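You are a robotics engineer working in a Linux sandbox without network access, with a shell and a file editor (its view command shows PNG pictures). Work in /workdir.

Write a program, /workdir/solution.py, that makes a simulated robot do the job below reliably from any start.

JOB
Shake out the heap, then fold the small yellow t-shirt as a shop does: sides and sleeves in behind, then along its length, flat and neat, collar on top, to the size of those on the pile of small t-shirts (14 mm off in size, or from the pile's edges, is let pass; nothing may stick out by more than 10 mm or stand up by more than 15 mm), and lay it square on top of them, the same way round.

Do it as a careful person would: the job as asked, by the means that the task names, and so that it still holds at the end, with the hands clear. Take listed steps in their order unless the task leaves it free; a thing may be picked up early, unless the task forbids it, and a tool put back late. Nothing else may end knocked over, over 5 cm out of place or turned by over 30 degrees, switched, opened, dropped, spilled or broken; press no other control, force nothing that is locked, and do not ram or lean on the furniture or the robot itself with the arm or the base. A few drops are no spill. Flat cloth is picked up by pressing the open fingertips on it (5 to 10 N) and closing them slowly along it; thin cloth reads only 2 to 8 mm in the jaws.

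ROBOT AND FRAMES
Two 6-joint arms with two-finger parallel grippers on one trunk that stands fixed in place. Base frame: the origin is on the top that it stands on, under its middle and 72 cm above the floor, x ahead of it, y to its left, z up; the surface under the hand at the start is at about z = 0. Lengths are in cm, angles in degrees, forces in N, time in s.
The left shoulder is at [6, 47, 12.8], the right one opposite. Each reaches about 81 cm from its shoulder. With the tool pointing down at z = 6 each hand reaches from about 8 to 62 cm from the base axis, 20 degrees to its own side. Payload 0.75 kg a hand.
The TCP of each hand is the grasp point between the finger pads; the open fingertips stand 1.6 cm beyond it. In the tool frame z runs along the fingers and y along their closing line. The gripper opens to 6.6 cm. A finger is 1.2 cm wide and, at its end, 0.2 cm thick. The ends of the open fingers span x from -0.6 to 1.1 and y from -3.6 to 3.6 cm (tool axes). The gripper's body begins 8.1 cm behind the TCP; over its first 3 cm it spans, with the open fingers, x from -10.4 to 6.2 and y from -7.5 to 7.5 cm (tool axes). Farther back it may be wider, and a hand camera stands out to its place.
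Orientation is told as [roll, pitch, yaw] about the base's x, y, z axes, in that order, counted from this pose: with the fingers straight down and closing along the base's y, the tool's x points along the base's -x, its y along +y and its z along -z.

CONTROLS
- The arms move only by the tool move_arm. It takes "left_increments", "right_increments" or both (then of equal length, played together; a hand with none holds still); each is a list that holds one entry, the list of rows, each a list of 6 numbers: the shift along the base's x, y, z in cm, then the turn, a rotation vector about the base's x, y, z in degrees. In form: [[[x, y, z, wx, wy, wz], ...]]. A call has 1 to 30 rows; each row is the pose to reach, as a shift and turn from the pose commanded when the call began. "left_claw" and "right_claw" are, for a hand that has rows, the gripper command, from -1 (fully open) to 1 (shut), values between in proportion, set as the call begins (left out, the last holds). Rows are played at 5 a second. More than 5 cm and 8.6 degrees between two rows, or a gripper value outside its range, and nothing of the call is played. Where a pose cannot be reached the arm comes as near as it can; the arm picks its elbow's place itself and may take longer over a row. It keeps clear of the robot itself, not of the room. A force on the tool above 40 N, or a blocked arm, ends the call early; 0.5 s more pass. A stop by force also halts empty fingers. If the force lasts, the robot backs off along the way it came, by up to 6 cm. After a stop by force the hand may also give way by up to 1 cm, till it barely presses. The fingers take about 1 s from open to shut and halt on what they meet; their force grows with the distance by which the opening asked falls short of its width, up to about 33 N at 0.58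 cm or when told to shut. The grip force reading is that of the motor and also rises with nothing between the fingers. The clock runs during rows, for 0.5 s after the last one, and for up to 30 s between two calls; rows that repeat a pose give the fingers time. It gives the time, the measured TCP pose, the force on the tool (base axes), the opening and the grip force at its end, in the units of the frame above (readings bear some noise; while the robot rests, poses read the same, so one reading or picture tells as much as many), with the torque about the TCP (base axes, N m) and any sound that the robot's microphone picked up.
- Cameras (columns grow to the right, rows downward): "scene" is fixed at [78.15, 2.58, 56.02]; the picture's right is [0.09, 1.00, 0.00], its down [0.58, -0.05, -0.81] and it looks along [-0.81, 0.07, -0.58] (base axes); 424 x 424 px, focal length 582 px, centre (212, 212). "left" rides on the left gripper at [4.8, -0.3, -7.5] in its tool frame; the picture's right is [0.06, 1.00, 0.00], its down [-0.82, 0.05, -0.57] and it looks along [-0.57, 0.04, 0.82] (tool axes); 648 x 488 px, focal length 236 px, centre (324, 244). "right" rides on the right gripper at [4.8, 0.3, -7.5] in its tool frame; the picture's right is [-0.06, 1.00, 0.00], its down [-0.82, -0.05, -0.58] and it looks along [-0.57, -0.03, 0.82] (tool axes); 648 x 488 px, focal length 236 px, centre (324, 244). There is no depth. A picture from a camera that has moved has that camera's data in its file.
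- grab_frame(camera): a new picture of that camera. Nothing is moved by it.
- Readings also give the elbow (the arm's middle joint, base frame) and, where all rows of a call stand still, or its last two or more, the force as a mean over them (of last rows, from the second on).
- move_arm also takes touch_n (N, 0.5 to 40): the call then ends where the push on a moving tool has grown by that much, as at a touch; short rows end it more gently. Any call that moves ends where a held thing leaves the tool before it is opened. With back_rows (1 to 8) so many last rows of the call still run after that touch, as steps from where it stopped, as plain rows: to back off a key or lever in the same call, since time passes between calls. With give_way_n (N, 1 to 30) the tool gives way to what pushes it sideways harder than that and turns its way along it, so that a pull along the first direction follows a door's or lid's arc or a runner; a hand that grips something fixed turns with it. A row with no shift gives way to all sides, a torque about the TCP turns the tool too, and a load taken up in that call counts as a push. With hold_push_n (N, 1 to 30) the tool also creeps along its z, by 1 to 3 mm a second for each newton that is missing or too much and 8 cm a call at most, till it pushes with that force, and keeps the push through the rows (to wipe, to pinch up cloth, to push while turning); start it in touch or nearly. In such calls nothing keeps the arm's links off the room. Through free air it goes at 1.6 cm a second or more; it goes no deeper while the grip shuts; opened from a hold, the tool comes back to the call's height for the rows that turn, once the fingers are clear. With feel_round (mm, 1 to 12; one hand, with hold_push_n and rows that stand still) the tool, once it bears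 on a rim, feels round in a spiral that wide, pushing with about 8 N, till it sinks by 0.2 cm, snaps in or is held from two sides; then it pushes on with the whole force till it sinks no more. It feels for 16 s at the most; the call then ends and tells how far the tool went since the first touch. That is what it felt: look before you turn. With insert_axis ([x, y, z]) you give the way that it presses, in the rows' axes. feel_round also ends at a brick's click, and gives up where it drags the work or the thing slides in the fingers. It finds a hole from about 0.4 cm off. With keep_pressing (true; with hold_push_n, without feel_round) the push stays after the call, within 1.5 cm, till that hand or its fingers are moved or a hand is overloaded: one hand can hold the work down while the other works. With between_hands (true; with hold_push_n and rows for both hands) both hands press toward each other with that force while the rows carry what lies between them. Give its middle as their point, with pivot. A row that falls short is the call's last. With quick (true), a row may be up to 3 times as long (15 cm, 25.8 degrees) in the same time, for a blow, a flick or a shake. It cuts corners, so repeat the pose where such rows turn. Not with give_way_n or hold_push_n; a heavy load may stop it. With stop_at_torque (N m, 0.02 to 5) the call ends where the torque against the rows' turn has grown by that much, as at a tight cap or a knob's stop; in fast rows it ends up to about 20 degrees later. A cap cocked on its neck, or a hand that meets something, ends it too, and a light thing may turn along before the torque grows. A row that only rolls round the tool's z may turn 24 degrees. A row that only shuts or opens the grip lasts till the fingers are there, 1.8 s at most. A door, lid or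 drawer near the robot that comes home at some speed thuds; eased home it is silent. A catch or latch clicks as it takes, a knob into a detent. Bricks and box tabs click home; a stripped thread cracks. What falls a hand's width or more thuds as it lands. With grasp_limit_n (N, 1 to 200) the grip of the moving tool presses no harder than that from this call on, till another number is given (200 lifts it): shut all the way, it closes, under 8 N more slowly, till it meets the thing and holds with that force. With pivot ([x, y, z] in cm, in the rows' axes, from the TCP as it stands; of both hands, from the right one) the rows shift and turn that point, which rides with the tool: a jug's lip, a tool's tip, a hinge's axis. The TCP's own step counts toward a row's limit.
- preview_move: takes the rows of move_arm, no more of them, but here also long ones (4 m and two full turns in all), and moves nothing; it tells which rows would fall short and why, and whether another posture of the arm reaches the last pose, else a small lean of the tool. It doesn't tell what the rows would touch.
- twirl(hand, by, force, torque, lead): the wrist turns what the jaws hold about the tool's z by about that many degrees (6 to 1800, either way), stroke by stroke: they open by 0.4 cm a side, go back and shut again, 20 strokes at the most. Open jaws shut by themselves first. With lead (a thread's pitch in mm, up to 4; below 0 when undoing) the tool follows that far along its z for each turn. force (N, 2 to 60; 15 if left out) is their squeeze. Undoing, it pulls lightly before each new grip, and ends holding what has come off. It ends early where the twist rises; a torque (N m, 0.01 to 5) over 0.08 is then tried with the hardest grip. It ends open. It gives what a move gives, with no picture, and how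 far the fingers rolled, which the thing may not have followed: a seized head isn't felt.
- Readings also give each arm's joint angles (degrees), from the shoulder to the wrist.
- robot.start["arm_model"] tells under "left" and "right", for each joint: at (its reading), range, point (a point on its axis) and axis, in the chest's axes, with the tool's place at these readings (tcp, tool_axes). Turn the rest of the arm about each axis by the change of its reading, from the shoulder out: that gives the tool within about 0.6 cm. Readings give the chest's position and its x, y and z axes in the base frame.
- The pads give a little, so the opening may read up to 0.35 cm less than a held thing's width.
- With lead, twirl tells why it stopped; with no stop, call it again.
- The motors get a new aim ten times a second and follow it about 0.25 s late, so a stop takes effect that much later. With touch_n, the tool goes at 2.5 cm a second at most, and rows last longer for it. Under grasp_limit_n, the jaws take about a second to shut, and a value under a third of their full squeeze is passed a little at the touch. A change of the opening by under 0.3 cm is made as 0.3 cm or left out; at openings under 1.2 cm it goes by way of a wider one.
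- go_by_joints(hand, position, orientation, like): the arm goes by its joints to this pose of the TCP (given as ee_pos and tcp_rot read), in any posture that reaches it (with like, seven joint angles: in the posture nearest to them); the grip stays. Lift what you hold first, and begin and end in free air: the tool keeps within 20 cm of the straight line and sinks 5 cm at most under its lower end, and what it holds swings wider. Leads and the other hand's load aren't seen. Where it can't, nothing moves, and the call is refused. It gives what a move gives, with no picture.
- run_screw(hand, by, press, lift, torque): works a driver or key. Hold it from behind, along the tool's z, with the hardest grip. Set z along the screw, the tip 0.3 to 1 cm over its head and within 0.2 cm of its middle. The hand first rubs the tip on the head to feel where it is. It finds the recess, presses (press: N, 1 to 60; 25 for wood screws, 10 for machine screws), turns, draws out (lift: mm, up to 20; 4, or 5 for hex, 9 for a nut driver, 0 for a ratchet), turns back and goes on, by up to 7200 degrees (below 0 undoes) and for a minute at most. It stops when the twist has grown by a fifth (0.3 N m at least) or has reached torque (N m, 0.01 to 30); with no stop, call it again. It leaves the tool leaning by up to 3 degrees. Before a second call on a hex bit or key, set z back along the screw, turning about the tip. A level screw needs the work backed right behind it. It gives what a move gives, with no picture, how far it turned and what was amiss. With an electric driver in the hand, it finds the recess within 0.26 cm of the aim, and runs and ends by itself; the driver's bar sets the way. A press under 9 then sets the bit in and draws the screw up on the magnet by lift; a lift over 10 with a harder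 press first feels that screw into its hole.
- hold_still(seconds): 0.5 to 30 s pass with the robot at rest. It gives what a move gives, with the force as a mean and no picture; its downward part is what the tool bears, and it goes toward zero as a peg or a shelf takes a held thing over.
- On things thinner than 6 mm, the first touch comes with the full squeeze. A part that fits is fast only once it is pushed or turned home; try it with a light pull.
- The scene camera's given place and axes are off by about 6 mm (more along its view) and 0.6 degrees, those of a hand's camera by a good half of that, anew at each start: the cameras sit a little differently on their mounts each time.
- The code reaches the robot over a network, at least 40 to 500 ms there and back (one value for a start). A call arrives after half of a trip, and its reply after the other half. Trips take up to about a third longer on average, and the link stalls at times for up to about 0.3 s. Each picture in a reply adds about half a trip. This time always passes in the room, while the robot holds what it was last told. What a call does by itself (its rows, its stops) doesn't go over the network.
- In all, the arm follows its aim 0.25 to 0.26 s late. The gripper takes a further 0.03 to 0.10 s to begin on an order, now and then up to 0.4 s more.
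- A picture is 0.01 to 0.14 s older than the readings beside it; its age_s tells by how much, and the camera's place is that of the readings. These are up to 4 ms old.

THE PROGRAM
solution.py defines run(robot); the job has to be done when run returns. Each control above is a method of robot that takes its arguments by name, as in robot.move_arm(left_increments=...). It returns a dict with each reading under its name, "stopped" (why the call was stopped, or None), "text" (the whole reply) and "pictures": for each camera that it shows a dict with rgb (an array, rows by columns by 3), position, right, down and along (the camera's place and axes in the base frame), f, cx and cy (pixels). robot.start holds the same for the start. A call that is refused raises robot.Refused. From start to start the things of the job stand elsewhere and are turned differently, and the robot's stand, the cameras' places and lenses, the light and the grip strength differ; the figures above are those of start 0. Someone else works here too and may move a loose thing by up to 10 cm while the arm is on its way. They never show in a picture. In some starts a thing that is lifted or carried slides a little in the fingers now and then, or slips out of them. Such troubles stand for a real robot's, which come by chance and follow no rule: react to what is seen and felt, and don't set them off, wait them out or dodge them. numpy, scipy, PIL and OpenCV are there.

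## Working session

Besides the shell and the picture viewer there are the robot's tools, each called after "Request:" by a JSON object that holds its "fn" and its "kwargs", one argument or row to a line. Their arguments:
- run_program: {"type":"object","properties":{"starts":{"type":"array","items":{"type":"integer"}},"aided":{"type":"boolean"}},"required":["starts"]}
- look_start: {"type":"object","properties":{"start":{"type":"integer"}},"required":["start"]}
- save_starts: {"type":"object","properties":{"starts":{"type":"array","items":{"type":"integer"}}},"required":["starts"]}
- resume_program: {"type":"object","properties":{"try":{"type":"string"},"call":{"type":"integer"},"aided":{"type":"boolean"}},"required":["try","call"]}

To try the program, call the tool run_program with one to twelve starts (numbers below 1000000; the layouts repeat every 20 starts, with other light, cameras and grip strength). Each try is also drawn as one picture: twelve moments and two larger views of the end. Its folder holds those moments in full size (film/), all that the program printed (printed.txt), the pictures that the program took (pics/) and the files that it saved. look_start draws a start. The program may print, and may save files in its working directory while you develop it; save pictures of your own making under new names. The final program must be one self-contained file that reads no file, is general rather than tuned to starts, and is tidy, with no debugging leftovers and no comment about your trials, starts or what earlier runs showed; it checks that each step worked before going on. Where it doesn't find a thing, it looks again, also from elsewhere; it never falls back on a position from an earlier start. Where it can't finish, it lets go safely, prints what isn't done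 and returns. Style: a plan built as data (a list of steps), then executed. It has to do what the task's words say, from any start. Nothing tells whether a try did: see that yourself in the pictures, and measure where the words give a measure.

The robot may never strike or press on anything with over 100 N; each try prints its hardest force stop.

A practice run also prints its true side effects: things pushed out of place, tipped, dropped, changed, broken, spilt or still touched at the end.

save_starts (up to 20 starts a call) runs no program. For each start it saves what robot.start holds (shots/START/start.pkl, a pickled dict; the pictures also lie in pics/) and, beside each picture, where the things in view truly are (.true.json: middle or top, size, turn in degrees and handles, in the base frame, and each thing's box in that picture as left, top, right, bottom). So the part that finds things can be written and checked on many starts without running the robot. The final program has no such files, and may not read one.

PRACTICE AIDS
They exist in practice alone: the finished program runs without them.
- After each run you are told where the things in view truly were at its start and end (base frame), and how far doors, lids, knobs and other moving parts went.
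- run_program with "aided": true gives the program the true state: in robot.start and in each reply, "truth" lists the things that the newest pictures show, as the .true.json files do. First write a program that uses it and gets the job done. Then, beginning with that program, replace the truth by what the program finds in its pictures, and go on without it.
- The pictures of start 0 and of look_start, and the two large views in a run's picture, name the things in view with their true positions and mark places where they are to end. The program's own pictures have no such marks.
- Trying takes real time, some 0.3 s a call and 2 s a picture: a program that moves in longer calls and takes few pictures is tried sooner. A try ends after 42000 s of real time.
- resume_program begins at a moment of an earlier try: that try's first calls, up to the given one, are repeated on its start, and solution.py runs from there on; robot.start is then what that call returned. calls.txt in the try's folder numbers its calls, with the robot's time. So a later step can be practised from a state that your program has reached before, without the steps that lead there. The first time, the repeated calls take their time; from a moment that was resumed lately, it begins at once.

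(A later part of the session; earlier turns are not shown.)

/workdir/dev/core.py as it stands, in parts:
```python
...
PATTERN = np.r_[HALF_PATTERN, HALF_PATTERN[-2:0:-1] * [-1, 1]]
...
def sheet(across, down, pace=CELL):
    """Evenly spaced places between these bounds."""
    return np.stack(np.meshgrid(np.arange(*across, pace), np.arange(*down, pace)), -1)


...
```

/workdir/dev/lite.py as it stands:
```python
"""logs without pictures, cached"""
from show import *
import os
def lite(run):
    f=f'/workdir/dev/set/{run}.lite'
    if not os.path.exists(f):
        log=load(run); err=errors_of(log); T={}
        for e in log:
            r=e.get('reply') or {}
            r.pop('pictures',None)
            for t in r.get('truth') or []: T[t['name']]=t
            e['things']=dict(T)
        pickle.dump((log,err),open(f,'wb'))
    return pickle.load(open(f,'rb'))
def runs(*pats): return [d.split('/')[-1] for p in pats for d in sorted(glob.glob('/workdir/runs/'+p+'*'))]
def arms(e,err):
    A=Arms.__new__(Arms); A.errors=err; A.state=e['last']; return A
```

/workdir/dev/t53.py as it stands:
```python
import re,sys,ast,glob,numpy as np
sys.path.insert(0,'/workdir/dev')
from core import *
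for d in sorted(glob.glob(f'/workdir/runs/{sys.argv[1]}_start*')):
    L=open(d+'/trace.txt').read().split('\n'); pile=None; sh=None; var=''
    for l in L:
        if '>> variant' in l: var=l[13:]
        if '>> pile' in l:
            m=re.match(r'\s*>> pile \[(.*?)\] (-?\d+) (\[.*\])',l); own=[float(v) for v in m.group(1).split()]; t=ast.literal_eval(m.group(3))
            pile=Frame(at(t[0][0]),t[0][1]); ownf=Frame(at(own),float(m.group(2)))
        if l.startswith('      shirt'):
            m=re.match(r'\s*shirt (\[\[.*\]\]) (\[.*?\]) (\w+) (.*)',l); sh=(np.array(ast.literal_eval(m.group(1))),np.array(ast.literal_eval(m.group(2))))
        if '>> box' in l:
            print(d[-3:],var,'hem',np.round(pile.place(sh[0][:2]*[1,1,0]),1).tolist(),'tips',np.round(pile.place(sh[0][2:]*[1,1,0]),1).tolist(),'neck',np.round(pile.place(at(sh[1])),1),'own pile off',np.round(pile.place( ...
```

```bash
cd /workdir && cat runs/017_start131/printed.txt; tail -5 runs/017_start131/calls.txt; grep '>>' runs/017_start131/trace.txt | cut -c1-220; ls dev/set; cat shots/0/pics/*scene.true.json | head -120
```

```text
Not done: the folded shirt sticks out by 12 mm
177 275.1 s move_arm
178 275.1 s grab_frame
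179 276.8 s move_arm
180 276.9 s grab_frame
181 278.6 s move_arm
  >> variant D 1.3 22 0.4 1
  >> cal {'left': 682, 'right': 623} {'left': [-0.353, 0.233, -0.357, 0.906, 0.267, 2.174, -0.032, -0.417, 0.114, -0.47, -0.066, -0.022], 'right': [0.127, 0.3, -0.22, -0.279, 0.044, 3.517, 0.135, 0.053, 0.384, 0.039, 0.0
  >> pile [ 37.1 -30.6] -5 [([36.9, -30.6], -6), ([37.1, -30.9], -7)]
  >> state 0.18 0.26 False None 171
  >> aim right [32.5 -4.2  0. ] [0.1 0.2 0. ] 0.06
  >> aim left [41.4 14.4  0. ] [-0.3 -0.3  0. ] 0.29
  >> stretch 25 24.3
  >> stretch 30 29.5
  >> stretch 35 34.7
  >> stretch 36 35.7
  >> did (ends) 36
  >> state 0.46 0.74 False None 4
  >> aim left [20.3 16.3  0. ] [0.2 0.  0. ] 0.02
  >> aim right [22.8 -7.6  0. ] [0. 0. 0.] 0.05
  >> facing True [36. 12.  0.] 110
  >> did hem
  >> state 0.68 0.95 True True 12
  >> aim left [44.7  1.9  0. ] [-0.1  0.   0. ] 0.06
  >> aim right [15.  -3.5  0. ] [0.1 0.  0. ] 0.04
  >> folded -1
  >> edges [45.9  6.9  0. ] 13 0.95 0.79 [[-7.9, -7.6, -7.3, -7.4, -7.6], [15.8, 17.0, 16.9, 13.0, 12.8]] 2.8
  >> aim left [40.2 12.8  0. ] [-0.2 -0.2  0. ] 0.05
  >> aim right [11.9  5.1  0. ] [0.1 0.  0. ] 0.07
  >> folded 1
  >> edges [45.3  8.4  0. ] 15 0.98 0.78 [[-8.5, -8.7, -8.0, -7.9, -7.7], [8.1, 8.0, 7.9, 7.6, 7.3]] 3.0
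  >> pile [ 37.1 -30.6] -5 [([36.9, -30.6], -6), ([37.1, -30.9], -7)]
  >> push right [ 33. -15.] 15 risk 0.45
  >> pile [ 35.4 -14.9] 19 [([35.2, -15.0], 19), ([35.6, -15.1], 18)]
  >> aim left [25.5  9.9  0. ] [ 0.1 -0.4  0. ] 0.06
  >> aim right [29.  -2.9  0. ] [-0.  0.  0.] 0.08
  >> pinched [0.7, 0.67] {'left': (np.float64(-74.92003936283766), 20), 'right': (np.float64(-74.92003936283766), -20)} 11.9
  >> laid [([0.2, 0.1, -0.3], 0.7), ([-0.3, 0.3, -0.0], 0.67)]
  >> laid [([-0.5, 0.3, 0.7], 0.7), ([-0.5, -0.1, 0.6], 0.64)]
  >> laid [([0.3, 0.1, -0.0], 0.7), ([0.2, 0.0, 0.1], 0.64)]
  >> folded length 0.3 34.7 15.8
  >> box [[1.8, 0.1, 0.4, 1.0], [-0.0, -0.4, 0.1, 0.3]] [1.9 1.8 1.6 1.1] [6.4 7.5] 2 top 7.4 ['is 19 mm off in size', "is 18 mm off the pile's edge", 'sticks out by 16 mm']
  >> squared [[8.3, 2.1, 4.0], [-8.6, 2.6, 4.3]]
  >> squared [[8.4, -2.3, 4.0], [-8.5, -1.9, 4.2]]
  >> squared [[8.4, -6.3, 3.9], [-8.5, -6.0, 4.1]]
  >> squared [[12.5, -6.0, 12.2], [-12.7, -6.2, 12.7]]
  >> box [[1.0, 0.2, 0.4, 1.0], [-0.2, -0.2, 0.1, 0.2]] [1.4 1.  1.  1.1] [6.4 7.5] 2 top 7.4 []
  >> squared [[7.7, 2.3, 4.5], [-7.8, 2.5, 4.5]]
  >> squared [[7.7, -2.3, 4.4], [-7.8, -1.9, 4.3]]
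  >> squared [[7.6, -6.2, 4.4], [-7.8, -5.9, 4.1]]
  >> squared [[12.3, -5.7, 12.8], [-12.6, -6.3, 12.8]]
  >> box [[0.7, 0.3, 0.5, 1.1], [-0.6, -0.1, 0.2, 0.2]] [1.6 1.1 1.2 1.2] [6.4 7.6] 1 top 7.5 ['is 16 mm off in size', 'sticks out by 12 mm']
  >> box [[0.8, 0.3, 0.5, 1.1], [-0.6, -0.1, 0.2, 0.4]] [1.6 1.1 1.3 1.1] [6.4 7.5] 1 top 7.5 ['is 16 mm off in size', 'sticks out by 13 mm']
  >> pile [ 35.5 -15. ] 19 [([35.2, -15.6], 17), ([35.6, -15.2], 17)]
  >> push right [ 37.1 -30.6] -5 risk 0.38
  >> pile [ 36.4 -29.8] -11 [([35.9, -30.1], -12), ([36.5, -29.4], -10)]
  >> box [[0.7, 0.2, 0.6, 0.7], [-0.6, -0.2, 0.3, 0.2]] [1.4 0.7 1.2 1.1] [6.5 7.6] 2 top 7.5 ['sticks out by 12 mm']
010_start1.pk
010_start2.pk
011_start13.pk
011_start20.pk
011_start24.pk
011_start25.pk
012_start40.lite
012_start41.lite
012_start42.lite
012_start43.lite
012_start44.lite
012_start45.lite
012_start48.lite
012_start49.lite
012_start50.lite
012_start53.lite
012_start54.lite
012_start58.lite
013_start60.lite
013_start61.lite
013_start62.lite
013_start65.lite
013_start66.lite
013_start67.lite
013_start68.lite
013_start69.lite
013_start70.lite
013_start71.lite
013_start77.lite
013_start78.lite
014_start80.lite
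014_start83.lite
014_start84.lite
014_start85.lite
014_start89.lite
014_start91.lite
014_start92.lite
014_start93.lite
014_start94.lite
014_start95.lite
014_start96.lite
014_start99.lite
015_start100.lite
015_start100.pk
015_start103.lite
015_start104.lite
015_start105.lite
015_start109.lite
015_start111.lite
015_start112.lite
015_start113.lite
015_start114.lite
015_start115.lite
015_start116.lite
015_start119.lite
016_start120.lite
016_start121.lite
016_start122.lite
016_start123.lite
016_start124.lite
016_start125.lite
016_start126.lite
016_start127.lite
016_start127.pk
016_start129.lite
016_start132.lite
016_start133.lite
016_start134.lite
{"time_s": 0.0, "things": [{"name": "small yellow t-shirt", "centre": [35.6, 7.1, 2.1], "corners": [[28.6, 11.4, 2.7], [25.6, 4.1, 0.9], [42.9, -1.9, 1.4], [45.2, 15.7, 0.3]], "top_z": 6.2, "own_corners": [[42.1, -0.5, 0.2], [41.7, 4.7, 2.2], [45.3, 14.6, 0.3], [25.8, 5.3, 0.1]], "lies_open": 0.26, "neck": [40.3, 14.9, 0.8], "box": [121, 311, 309, 424]}, {"name": "folded white t-shirt", "centre": [29.0, -26.8, 3.0], "size": [16.3, 17.8, 2.0], "yaw": -112.0, "tilt": 0, "foot_top_z": [2.0, 4.0], "box": [0, 304, 9, 327]}, {"name": "folded pink t-shirt", "centre": [29.2, -27.2, 1.0], "size": [16.3, 17.8, 2.0], "yaw": -113.0, "tilt": 0, "foot_top_z": [0.0, 2.0], "box": [0, 321, 9, 341]}]}
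```

```bash
cd /workdir && grep -m3 '^      shirt' runs/017_start131/trace.txt; sed -i 's/(\\\[.\*?\\\]) (\\w+) (.\*)/(\\[.*?\\]|None) (\\S+) (.*)/' dev/t53.py; sed -i 's/np.array(ast.literal_eval(m.group(2))))/np.array(ast.literal_eval(m.group(2)) or [0,0,0]))/' dev/t53.py; OMP_NUM_THREADS=1 python3 dev/t53.py 017; OMP_NUM_THREADS=1 python3 dev/t53.py 016
```

```text
      shirt [[25.7, 10.1, 0.2], [28.9, 6.0, 2.2], [31.3, -4.2, 0.3], [42.5, 14.3, 0.1]] [35.8, -1.7, 0.8] 0.27 6.2
      shirt [[25.7, 10.1, 0.2], [28.9, 6.0, 2.2], [31.3, -4.2, 0.3], [42.5, 14.3, 0.1]] [35.8, -1.7, 0.8] 0.27 6.2
      shirt [[25.7, 10.1, 0.2], [28.9, 6.0, 2.2], [31.3, -4.2, 0.3], [42.5, 14.3, 0.1]] [35.8, -1.7, 0.8] 0.27 6.2
128 D 1.3 17 0.0 1 hem [[3.3, -4.7], [-7.2, -1.4]] tips [[-2.5, -3.6], [-0.6, -4.5]] neck [ 2.1 -8.9] own pile off [-0.  -0.7] -1 [[1.2, 1.1, 0.7, 1.3], [0.4, 0.5, 0.0, 0.2]] 
130 D 1.9 17 0.4 0 hem [[3.7, -5.2], [-3.0, -4.5]] tips [[-0.3, -4.7], [0.3, -5.1]] neck [-0.6 -8.7] own pile off [0.  0.3] -1 [[1.3, -0.2, 0.4, 0.3], [-0.5, -0.6, 0.2, -0.
131 D 1.3 22 0.4 1 hem [[3.5, -5.9], [-3.9, -4.5]] tips [[-6.5, -3.7], [2.3, -6.7]] neck [-0.4 -9.3] own pile off [ 0.  -0.2] 0 [[1.8, 0.1, 0.4, 1.0], [-0.0, -0.4, 0.1, 0.3]
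135 W 1.6 17 0.4 1 hem [[5.4, -4.6], [-3.8, -4.5]] tips [[1.2, -3.1], [2.2, -6.1]] neck [-1.8 -9.4] own pile off [-0.3  0. ] -1 [[1.4, 0.1, 0.4, 1.4], [-0.3, -0.2, 0.1, 0.5]
136 W 1.6 22 0.0 1 hem [[5.9, -5.3], [-4.1, -3.4]] tips [[-1.4, -3.6], [0.7, -1.7]] neck [ 0.  -8.7] own pile off [ 0.  -0.6] 0 [[0.3, 0.8, 0.8, 1.0], [-0.4, 0.5, 0.3, 0.2]]
137 D 1.9 22 0.0 0 hem [[3.0, -3.2], [-3.1, -4.6]] tips [[-1.5, -2.8], [2.0, -4.1]] neck [-0.5 -8.7] own pile off [ 0.6 -0.2] 0 [[0.8, -0.6, 0.6, 0.6], [0.0, -0.8, 0.3, -0.3
138 W 1.3 17 0.4 0 hem [[4.5, -6.2], [-3.2, -3.2]] tips [[0.1, -4.7], [0.9, -4.5]] neck [-0.  -8.7] own pile off [-0.3  0.5] -1 [[1.5, 1.0, 0.5, 0.7], [-0.0, 0.3, 0.2, -0.0]
141 W 1.9 17 0.0 1 hem [[9.0, -6.4], [-5.2, -4.7]] tips [[-1.5, -5.2], [-1.2, -3.0]] neck [-0.1 -9.1] own pile off [ 0.5 -0.2] 0 [[1.7, 1.8, 0.4, 0.9], [0.3, 1.0, 0.0, 0.3]] 
142 W 1.3 22 0.0 0 hem [[3.7, -3.6], [-6.3, -4.6]] tips [[-1.1, -2.3], [1.9, -1.1]] neck [-0.7 -8. ] own pile off [0.2 0.4] 0 [[0.2, 0.6, 0.7, 0.4], [-0.2, 0.4, 0.4, -0.7]
145 W 1.9 22 0.4 1 hem [[3.0, -3.7], [-4.7, -4.9]] tips [[0.8, -0.9], [2.0, -5.1]] neck [-2.  -9.1] own pile off [-0.1 -0.2] 0 [[1.4, 1.5, 0.3, 1.3], [-0.2, 0.7, 0.2, 0.1]]
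148 W 1.6 17 0.0 0 hem [[6.9, -6.4], [-3.8, -5.1]] tips [[-1.8, -5.8], [3.0, -4.4]] neck [  1.4 -10. ] own pile off [ 0.  -0.8] -1 [[0.7, 1.8, -0.1, 1.0], [0.1, 0.0, -0.4, 0.5]
149 W 1.6 22 0.4 0 hem [[3.2, -4.9], [-4.7, -3.8]] tips [[1.0, -0.9], [2.2, -2.9]] neck [-0.5 -8.2] own pile off [-0.2 -0.1] 0 [[0.8, 0.2, 0.5, 0.5], [-0.2, -0.4, 0.3, -0.4
120 0.7 1.4 A hem [[4.3, -5.6], [-3.9, -4.2]] tips [[0.8, -5.4], [2.3, -4.3]] neck [-1.6 -8.6] own pile off [-0.1 -0.5] 0 [[-0.5, 2.1, 0.8, 0.3], [-1.3, 0.9, 0.5, -0.4
122 1.3 1.4 A hem [[2.7, -5.8], [-4.7, -4.7]] tips [[-1.0, -5.2], [1.0, -3.2]] neck [ 1. -9.] own pile off [0.3 0.4] -1 [[1.2, 1.2, 0.5, 0.8], [0.2, -0.5, 0.3, 0.1]]
123 1.3 1.4 A hem [[5.4, -5.6], [-1.0, -5.1]] tips [[1.0, -3.3], [2.3, -4.9]] neck [-0.6 -8.8] own pile off [-0.1 -0.4] 0 [[0.6, 0.7, 0.3, 0.6], [-0.6, 0.0, 0.1, -0.0]
124 0.7 2.2 A hem [[4.2, -5.2], [-5.9, -5.6]] tips [[-3.5, -5.3], [3.2, -5.8]] neck [ 1.4 -9.8] own pile off [-0.1 -0.8] 1 [[1.4, 2.2, 0.3, 1.0], [0.6, 1.2, -0.1, 0.4]]
125 0.7 2.2 A hem [[5.8, -5.2], [-4.6, -4.3]] tips [[-1.3, -4.4], [1.3, -5.9]] neck [-1.7 -9.3] own pile off [-0.1 -0.2] 0 [[1.1, 0.8, 0.2, 0.7], [-0.4, 0.6, 0.0, 0.3]]
129 1.3 2.2 A hem [[5.4, -4.6], [-2.7, -4.7]] tips [[0.8, -5.0], [2.8, -4.3]] neck [-0.1 -8.5] own pile off [-0.  -0.2] -1 [[1.0, 1.7, 0.7, 0.8], [-0.0, 0.5, 0.4, -0.3]
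132 1.3 1.4 B hem [[3.7, -6.2], [-1.8, -5.1]] tips [[0.2, -4.6], [-0.2, -3.4]] neck [-0.5 -9.2] own pile off [0.4 0.2] -1 [[-0.2, 1.1, 0.0, 1.0], [-1.2, 0.3, -0.3, 0.2
133 0.7 2.2 B hem [[5.8, -5.1], [-5.0, -5.0]] tips [[0.3, -5.5], [1.5, -5.4]] neck [-1.1 -8.7] own pile off [0.3 0.1] 0 [[1.6, 2.3, 0.4, 0.8], [-0.7, 1.1, 0.1, 0.0]]
134 1.3 2.2 B hem [[4.7, -4.8], [-2.3, -4.7]] tips [[2.6, -2.6], [0.6, -2.9]] neck [-0.3 -8.4] own pile off [0. 0.] 0 [[1.3, 0.1, 0.6, 0.8], [-0.2, -0.2, 0.3, -0.2
```

```bash
cd /workdir && cat > dev/t54.py <<'E'
import sys,numpy as np,cv2
sys.path.insert(0,'/workdir/dev')
from core import *
g=sheet((-21,21),(0,35),0.2).reshape(-1,2)
g=g[[cv2.pointPolygonTest(np.float32(PATTERN),tuple(map(float,p)),False)>=0 for p in g]]
def fold(U):
    a,d=g.T.copy(); c=np.interp(d,[0,34.6],[8.0,7.2]); t=0.8
    a=np.sign(a)*np.where(abs(a)<c,abs(a),np.minimum(c,2*c+t-abs(a)))
    t=1.6
    d=np.where(d<U-t/2,d,np.minimum(U,np.where(d<U+t/2,d,2*U+t/2-d)))
    return a,d
for U in (19.2,18.6,18.0,17.4):
    a,d=fold(U)
    print(U,'hem at',round(2*U+0.8-34.6,1),[(p,np.round([np.percentile(d,p),U-np.percentile(d,100-p),np.ptp(np.percentile(d,[p,100-p]))-17.8,np.ptp(np.percentile(a,[p,100-p]))-16],1).tolist()) for p in (0.5,1,2,3,5)])
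E
OMP_NUM_THREADS=1 python3 dev/t54.py; cat dev/t51.py | head -40; cat dev/t28.py; cat dev/mk.py
```

```text
19.2 hem at 4.6 [(0.5, [0.8, 0.0, 0.6, -0.3]), (1, [1.2, 0.0, 0.2, -0.5]), (2, [1.8, 0.0, -0.4, -0.8]), (3, [2.4, 0.2, -1.2, -1.1]), (5, [3.4, 0.6, -2.6, -1.6])]
18.6 hem at 3.4 [(0.5, [0.8, 0.0, 0.0, -0.3]), (1, [1.2, 0.0, -0.4, -0.5]), (2, [1.8, 0.0, -1.0, -0.8]), (3, [2.4, 0.2, -1.8, -1.1]), (5, [3.4, 0.6, -3.2, -1.6])]
18.0 hem at 2.2 [(0.5, [0.8, 0.0, -0.6, -0.3]), (1, [1.2, 0.0, -1.0, -0.5]), (2, [1.8, 0.0, -1.6, -0.8]), (3, [2.4, 0.2, -2.4, -1.1]), (5, [2.8, 0.6, -3.2, -1.6])]
17.4 hem at 1.0 [(0.5, [0.8, 0.0, -1.2, -0.3]), (1, [1.2, 0.0, -1.6, -0.5]), (2, [1.4, 0.0, -1.8, -0.8]), (3, [1.6, 0.2, -2.2, -1.1]), (5, [2.2, 0.6, -3.2, -1.6])]
"""true shoulder/fold widths after letting go and after each later touch"""
from lite import *
def quad(T):
    t=T['small yellow t-shirt']; w=T['folded white t-shirt']; F=Frame(at(w['centre']),w['yaw']+90)
    C=F.place(np.array([at(c) for c in t['corners']])); top=C[C[:,1]<0]; bot=C[C[:,1]>0]
    if len(top)!=2: return 'odd'
    H=F.place(np.array(t['own_corners']+[t['neck']]))
    return 'sh %4.1f %5.1f (%4.1f) fold %4.1f %5.1f (%4.1f) y %4.1f hem %4.1f %4.1f tips %4.1f %4.1f neck %4.1f %5.1f top %.1f'%(top[:,0].max(),top[:,0].min(),np.ptp(top[:,0]),bot[:,0].max(),bot[:,0].min(),np.ptp(bot[:,0]),bot[:,1].mean(),*H[:4,0],*H[4],t['top_z'])
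if __name__=='__main__':
  for run in runs(*sys.argv[1:]):
    log,err=lite(run); S=lambda k:[e['text'] for e in log if e['what']=='say' and e['text'].startswith(k)]
    if not S('pinched'): continue
    print(run,S('variant')[0][8:] if S('variant') else '',S('edges')[-1][S('edges')[-1].index('[['):],S('pinched')[0][8:21])
    last=None
    for e in log:
        if e['what'] in('move_arm','grab_frame') and any(k in e['who'] for k in('pile/let_go','pat','neaten','square','report')):
            q=quad(e['things'])
            if q!=last and 'return' not in e['who']: print('   #%3d %-22s'%(e['n'],e['who'][:22]),q)
            last=q
"""top view of each final laying in the true pile frame"""
from show import *
ims=[];labs=[]; Z=float(sys.argv[2]); K=int(sys.argv[3])
for name,n,who,E,err,said in groups(sys.argv[1]):
    if 'neaten/measure' in who and (len(sys.argv)<5 or name.split('.')[1] in sys.argv[4:]):
        P=pile_of(E[0]); v=view_of(E[min(K,len(E)-1)],err)
        im=crop(v,P.frame,Z,13,15); c=lambda a,d:(int((13-a)*15),int((13+d)*15))
        cv2.rectangle(im,c(8.15,-8.9),c(-8.15,8.9),(255,0,0),1); cv2.rectangle(im,c(9.55,-10.3),c(-9.55,10.3),(0,0,255),1)
        t=E[0]['things']['small yellow t-shirt']
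        for k,p in enumerate(t['own_corners']+[t['neck']]):
            a,d=P.frame.place(np.array(p)); cv2.circle(im,c(a,d),4,[(255,0,0),(0,160,0),(0,0,255),(255,0,255),(0,0,0)][k],-1)
        ims.append(im); labs.append(f'{name}#{v.n}')
mont(ims,'/workdir/view/a.jpg',4,390,labs)
"""collects surveys (with truth) of the given runs into small pickles: dev/set/RUN.pk = [(n, who, [look entries], err, what was done before)]"""
from show import *
import pickle,glob,os
os.makedirs('/workdir/dev/set',exist_ok=True)
for pat in sys.argv[1:]:
  for run in sorted(glob.glob(f'/workdir/runs/{pat}*')):
    run=run.split('/')[-1]
    try: log=load(run); err=errors_of(log)
    except Exception as x: print(run,x); continue
    G=[]; T={}; said=''; pile0=None; moves=[]; held=False; prev=None
    for e in log:
        for t in (e.get('reply') or {}).get('truth') or []:
            if t['name'] in T and 'centre' in t and 'push' not in e.get('who','') and ('white' in t['name'] or 'yellow' in t['name'] and not held):
                d=norm(np.subtract(t['centre'],T[t['name']]['centre']))
                if d>1: moves.append((e['n'],e['who'][-25:],t['name'][:12],round(d,1)))
            T[t['name']]=t
        if 'hold_push_n' in e.get('args',{}): held=True
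        if e['what']=='say' and e['text'].split()[0] in('did','setback','folded'): said=e['text']
        if e['what']=='grab_frame':
            e['things']=dict(T)
            if G and G[-1][1]==e['who'] and ('survey' not in e['who'] or G[-1][2][-1]['n']==e['n']-1): G[-1][2].append(e)
            else: G.append((e['n'],e['who'],[e],err,said))
    pickle.dump(G,open(f'/workdir/dev/set/{run}.pk','wb')); print(run,len(G),moves)
```

```bash
cd /workdir && cat dev/fake.py | head -150; cat dev/show.py dev/lite.py
```

```text
"""Kinematic stand-in with a paper shirt: only for catching crashes, reach and row limits."""
import pickle, numpy as np, sys, os, importlib.util, json, glob, cv2
from scipy.spatial.transform import Rotation as Rot
import core
from core import at,norm,unit,heading,azimuth,Frame,UP
class Fake:
    class Refused(Exception): pass
    def __init__(s,n):
        s.start=pickle.load(open(f'/workdir/shots/{n%20}/start.pkl','rb')); s.T={}; s.rng=np.random.default_rng(n)
        for f in glob.glob(f'/workdir/shots/{n%20}/pics/*.true.json'):
            for t in json.load(open(f))['things']: s.T[t['name']]=t
        s.start['truth']=list(s.T.values()); s.st=dict(s.start); s.k=0; s.X=None; s.held={}; s.top=0; s.up=1
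        g=np.array([(a,d) for a in np.arange(-21,21,.3) for d in np.arange(0,36,.3) if cv2.pointPolygonTest(np.float32(core.PATTERN),(a,d),True)>=.2])
        H,C=core.HEM_CORNER,core.CUFF_TOP
        s.U=np.r_[[(-H[0],H[1]),H,C,(-C[0],C[1]),core.NAPE],g]
        s.fl=np.array([norm(s.U-(a,7.8))<1 for a in(-4.4,0,4.4)]); s.start['pictures']={c:s.grab_frame(c)['pictures'][c] for c in s.start['pictures']}
    def truth(s):
        if s.X is not None: s.T['small yellow t-shirt']=dict(s.T['small yellow t-shirt'],own_corners=s.X[:4].round(1).tolist(),neck=s.X[4].round(1).tolist())
        return list(s.T.values())
    def tip(s,h):
        M=Rot.from_euler('xyz',s.st[h+'_tcp_rot'],degrees=True).as_matrix(); return np.array(s.st[h+'_ee_pos'])-1.6*M[:,2],M
    def grab_frame(s,camera):
        p=dict(s.start['pictures'][camera])
        if camera!='scene':
            t,M=s.tip(camera); M0=Rot.from_euler('xyz',s.start[camera+'_tcp_rot'],degrees=True).as_matrix(); D=M@M0.T
            p['position']=s.st[camera+'_ee_pos']+D@np.subtract(p['position'],s.start[camera+'_ee_pos'])
            for k in('right','down','along'): p[k]=D@p[k]
        im=np.zeros_like(p['rgb']); im[:]=(170,115,70); ax=np.array([p['right'],p['down'],p['along']]).T
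        def dots(X,col):
            L=(X-p['position'])@ax; L=L[L[:,2]>2]
            for l in L: cv2.circle(im,(int(16*(p['cx']-.5+p['f']*l[0]/l[2])),int(16*(p['cy']-.5+p['f']*l[1]/l[2]))),int(16*.25*p['f']/l[2]),col,-1,shift=4)
        w=s.T['folded white t-shirt']; u=w['yaw']+90; F=Frame(at(w['centre'],3.5)+7.8*heading(u)+.5*heading(u+90),u); k=(abs(s.U[:,0])<8)&(s.U[:,1]<17.6)
        dots(F.point(s.U[k]),(215,212,208))
        q=norm((s.U-(0,0))/(5.2,5.5)); dots(F.point(s.U[(q>.7)&(q<.95)]),(185,182,180))
        for f,c in zip(s.fl,((215,70,60),(130,80,170),(215,70,60))): dots(F.point(s.U[f]),c)
        X=s.X
        if X is None:
            c=np.array(s.T['small yellow t-shirt']['own_corners'])[[0,2,3]]; X=np.array([at(c[0]+a*(c[1]-c[0])+b*(c[2]-c[0]),.3) for a in np.arange(0,1,.012) for b in np.arange(0,1-a,.012)])
        up=s.up
        if len(s.held)==2 and s.top>30 and s.X is not None:
            l,r=s.tip('left')[0],s.tip('right')[0]; X=(l+r)/2+np.outer(s.U[:,0],unit(l-r))+np.outer(s.U[:,1]-34,UP)
            up=(norm(s.held['left']-s.X[0])<norm(s.held['left']-s.X[1]))==((p['position']-l)@np.cross(l-r,UP)>0)
        dots(X,(190,165,70))
        if s.X is not None and up:
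            for f,c in zip(s.fl,((215,90,60),(130,90,140),(215,90,60))): dots(X[f],c)
        p['rgb']=im; return {'pictures':{camera:p},'text':'taken','truth':s.truth()}
    def drop(s):
        A=np.array(list(s.held.values())); B=np.array([at(s.tip(h)[0]) for h in s.held])
        if s.top>26 and len(A)==2:
            U=s.U[[2,3]][::s.rng.choice([1,-1])] if s.X is None else s.U[[norm(s.X-a).argmin() for a in A]]
            e=unit(U[0]-U[1]); q=s.U-U.mean(0); E=unit(B[0]-B[1]); N=np.cross(E,UP); N*=np.sign(N@([29,4,0]-B.mean(0))); d=q@[e[1],-e[0]]
            s.X=B.mean(0)+np.outer(q@e,E)+np.outer(abs(d) if s.X is None else d*np.sign(d.mean()),N)+.3*UP
            s.up=np.cross(s.X[4]-s.X[0],s.X[1]-s.X[0])[2]<0
        elif s.X is None: pass
        elif len(A)==1: s.X=(s.X-s.X.mean(0))*[1,1,0]+B[0]-(9,0,-.3)
        elif s.top>20:
            e=unit(A[0]-A[1]); q=s.X-A.mean(0); E=unit(B[0]-B[1]); s.X=B.mean(0)+np.outer(q@e,E)+np.outer(abs(q@np.cross(e,UP)),np.cross(E,UP))+5*UP; s.up=1
        elif len(A)==2 and norm(A[0]-A[1])>24:
            e=unit(A[0]-A[1]); n=np.cross(e,UP); q=s.X-A.mean(0); d=q@n; E=unit(B[0]-B[1]); s.X=B.mean(0)+np.outer(q@e,E)+np.outer(abs(d)*np.sign(d.mean()),np.cross(E,UP))+.3*UP
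        elif norm(A-B).max()>5 and norm(B-at(s.X.mean(0))).min()<norm(A-at(s.X.mean(0))).max()+3:
            for a,b in zip(A,B):
                e=unit(a-b); d=(s.X-(a+b)/2)@e; k=(d>0)&((norm(s.X-a)<14)|(norm(a-b)>26)); s.X=s.X-np.outer(2*d*k,e)
        s.held={}; s.top=0
    def move_arm(s,**k):
        s.st=dict(s.st); s.k+=1
        if any(k.get(h+'_claw',1)<1 for h in s.held): s.drop()
        for h in('left','right'):
            if h+'_increments' not in k: continue
            rows=np.array(k[h+'_increments'][0]); assert 1<=len(rows)<=30; q=3 if k.get('quick') else 1
            a=np.r_[np.zeros((1,6)),rows]; assert np.linalg.norm(np.diff(a[:,:3],axis=0),axis=1).max()<=5*q,'step'
            r=Rot.from_rotvec(a[:,3:],degrees=True); assert np.degrees((r[1:]*r[:-1].inv()).magnitude()).max()<=8.6*q,'turn'
            R0=Rot.from_euler('xyz',s.st[h+'_tcp_rot'],degrees=True)
            if h in s.held: s.top=max(s.top,s.st[h+'_ee_pos'][2]+rows[:,2].max()-1.6)
            s.st[h+'_ee_pos']=list(np.round(s.st[h+'_ee_pos']+rows[-1,:3],2)); s.st[h+'_tcp_rot']=list(np.round((r[-1]*R0).as_euler('xyz',degrees=True),1))
            if h+'_claw' in k:
                assert -1<=k[h+'_claw']<=1; s.st[h+'_finger_gap']=max(.4,3.3*(1-k[h+'_claw']))
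                if k[h+'_claw']==1: s.held[h]=at(s.tip(h)[0])
        s.st['t']+=len(rows)*.2+.7+2*('hold_push_n' in k); s.st['truth']=s.truth()
        return s.st
if __name__=='__main__':
    sp=importlib.util.spec_from_file_location('sol','/workdir/solution.py'); m=importlib.util.module_from_spec(sp); sp.loader.exec_module(m)
    core.fit_camera_errors=lambda V:({k:0*v for k,v in core.SPREAD.items()},{'left':999,'right':999})
    core.MOST_LAYINGS=int(os.environ.get("ML",1))
    op=core.push_poses
    def pp(p):
        r=op(p); f.T['folded white t-shirt']=dict(f.T['folded white t-shirt'],centre=list(at(p.goal.centre,3)),yaw=p.goal.up-90)
        if f.X is not None and f.X[:,2].mean()>4: f.X=p.goal.centre+(f.X-p.pile.centre)@core.turn((p.goal.up-p.pile.up)*UP).T
        return r
    core.push_poses=pp
    for n in sys.argv[1:]:
        os.makedirs(f'/tmp/f_start{n}',exist_ok=True); os.chdir(f'/tmp/f_start{n}'); f=Fake(int(n)); m.run(f); print(n,'t',round(f.st['t']),'off',None if f.X is None else np.round((f.X.min(0)+f.X.max(0))/2-f.T['folded white t-shirt']['centre'],1))
        os.system("grep '>>' trace.txt | grep -i 'setback' | cut -c1-150; rm -f log.pk")
from core import *; from rec import load; from mont import mont
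import ast, sys
def rd(last,h):
    a=Arms.__new__(Arms); a.state=last; return a.reading(h) if h in HANDS else None
def errors_of(log):
    t=[e['text'] for e in log if e['what']=='say' and e['text'].startswith('cal')]
    return {'table':{c:View('scene',p).table_colour for c,p in log[0]['reply']['pictures'].items()},**{k:np.array(v) for k,v in ast.literal_eval(t[-1][t[-1].rindex('{'):]).items()}}
def view_of(e,err):
    c,p=next(iter(e['reply']['pictures'].items())); v=View(c,p,rd(e['last'],c),e['last'].get(c+'_finger_gap'),err['table'][c]); v.correct(err[c]); v.n=e['n']; v.who=e['who']
    v.truth=next((t for t in e['reply'].get('truth') or [] if 'yellow' in t['name']),None); return v
def looks(log,who=''): return [e for e in log if e['what']=='grab_frame' and who in e['who']]
def top(v,c=(32,4),half=28,s=7,z=0.3):
    X,Y=np.meshgrid(c[0]+half-np.arange(2*half*s)/s,c[1]+half-np.arange(2*half*s)/s,indexing='ij')
    im=np.ascontiguousarray(v.sample(v.rgb[...,::-1],np.stack([X,Y,0*X+z],-1)).astype(np.uint8))
    px=lambda p:(int(round((c[1]+half-p[1])*s)),int(round((c[0]+half-p[0])*s)))
    if getattr(v,'truth',None):
        for p,col in zip(v.truth['own_corners']+[v.truth['neck']],[(0,0,255),(255,0,0),(0,160,0),(255,0,255),(0,0,0)]): cv2.circle(im,px(v.spots(v.pixels(np.array(p)),z)),2,col,-1)
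    return im,px
def draw(C,M=None,c=(32,4),half=28,s=7,ends=True):
    ims=[top(v,c,half,s,C.z) for v in C.views[-2:]]; px=ims[0][1]
    X,Y=np.meshgrid(c[0]+half-np.arange(2*half*s)/s,c[1]+half-np.arange(2*half*s)/s,indexing='ij'); G=np.stack([X,Y,0*X+C.z],-1)
    W=[v.sample(v.open_pixels(),G)*1e6/(1+norm(G-v.place))+1e-9 for v in C.views[-2:]]
    im=np.ascontiguousarray(np.where((W[0]>=W[-1])[...,None],ims[0][0],ims[-1][0]))
    if M is not None:
        for p,w in zip(M.frame.point(M.PLACES)[::2],M.support[::2]): cv2.circle(im,px(p),1,(0,255,0) if w>.6 else (0,0,255),-1)
    if ends:
        for e in C.loose_ends():
            cv2.line(im,px(e.point),px(e.point+2*e.inward),(255,0,0),1); cv2.putText(im,f'{e.worth*10:.0f}',px(e.point-2*e.inward),0,.4,(255,255,255),1)
    return im
def surveys(log,who='survey'):
    err=errors_of(log); L=looks(log,who); out=[]
    for e in L:
        if out and out[-1][-1].n==e['n']-1: out[-1].append(view_of(e,err))
        else: out.append([view_of(e,err)])
    return out
if __name__=='__main__':
    who,cam,cols=sys.argv[1],sys.argv[2],int(sys.argv[3]); ims=[];labs=[]
    for run in sys.argv[4:]:
        log=load(run); err=errors_of(log)
        for e in looks(log,who):
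            if cam not in e['args']['camera']: continue
            v=view_of(e,err); ims.append(top(v)[0]); labs.append(f"{run[9:]} #{v.n}")
    mont(ims,'/workdir/view/a.jpg',cols,min(392,1900//cols),labs)
import pickle,glob
def groups(pat):
    for f in sorted(glob.glob(f'/workdir/dev/set/{pat}*.pk')):
        for n,who,E,err,said in pickle.load(open(f,'rb')): yield f.split('/')[-1][:-3].replace('_start','.')[1:],n,who,E,err,said
def pile_of(e):
    t=e['things']['folded white t-shirt']; return Box(at(t['centre']),wrap(t['yaw']+90),16.3,17.8)
def crop(v,F,z,half=14,s=10,image=None):
    a,d=np.meshgrid(half-np.arange(2*half*s)/s,-half+np.arange(2*half*s)/s); G=F.point(np.stack([a,d],-1))+z*UP
    return np.ascontiguousarray(np.clip(v.sample(v.rgb[...,::-1] if image is None else image,G),0,255).astype(np.uint8))
"""logs without pictures, cached"""
from show import *
import os
def lite(run):
    f=f'/workdir/dev/set/{run}.lite'
    if not os.path.exists(f):
        log=load(run); err=errors_of(log); T={}
        for e in log:
            r=e.get('reply') or {}
            r.pop('pictures',None)
            for t in r.get('truth') or []: T[t['name']]=t
            e['things']=dict(T)
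        pickle.dump((log,err),open(f,'wb'))
    return pickle.load(open(f,'rb'))
def runs(*pats): return [d.split('/')[-1] for p in pats for d in sorted(glob.glob('/workdir/runs/'+p+'*'))]
def arms(e,err):
    A=Arms.__new__(Arms); A.errors=err; A.state=e['last']; return A
```

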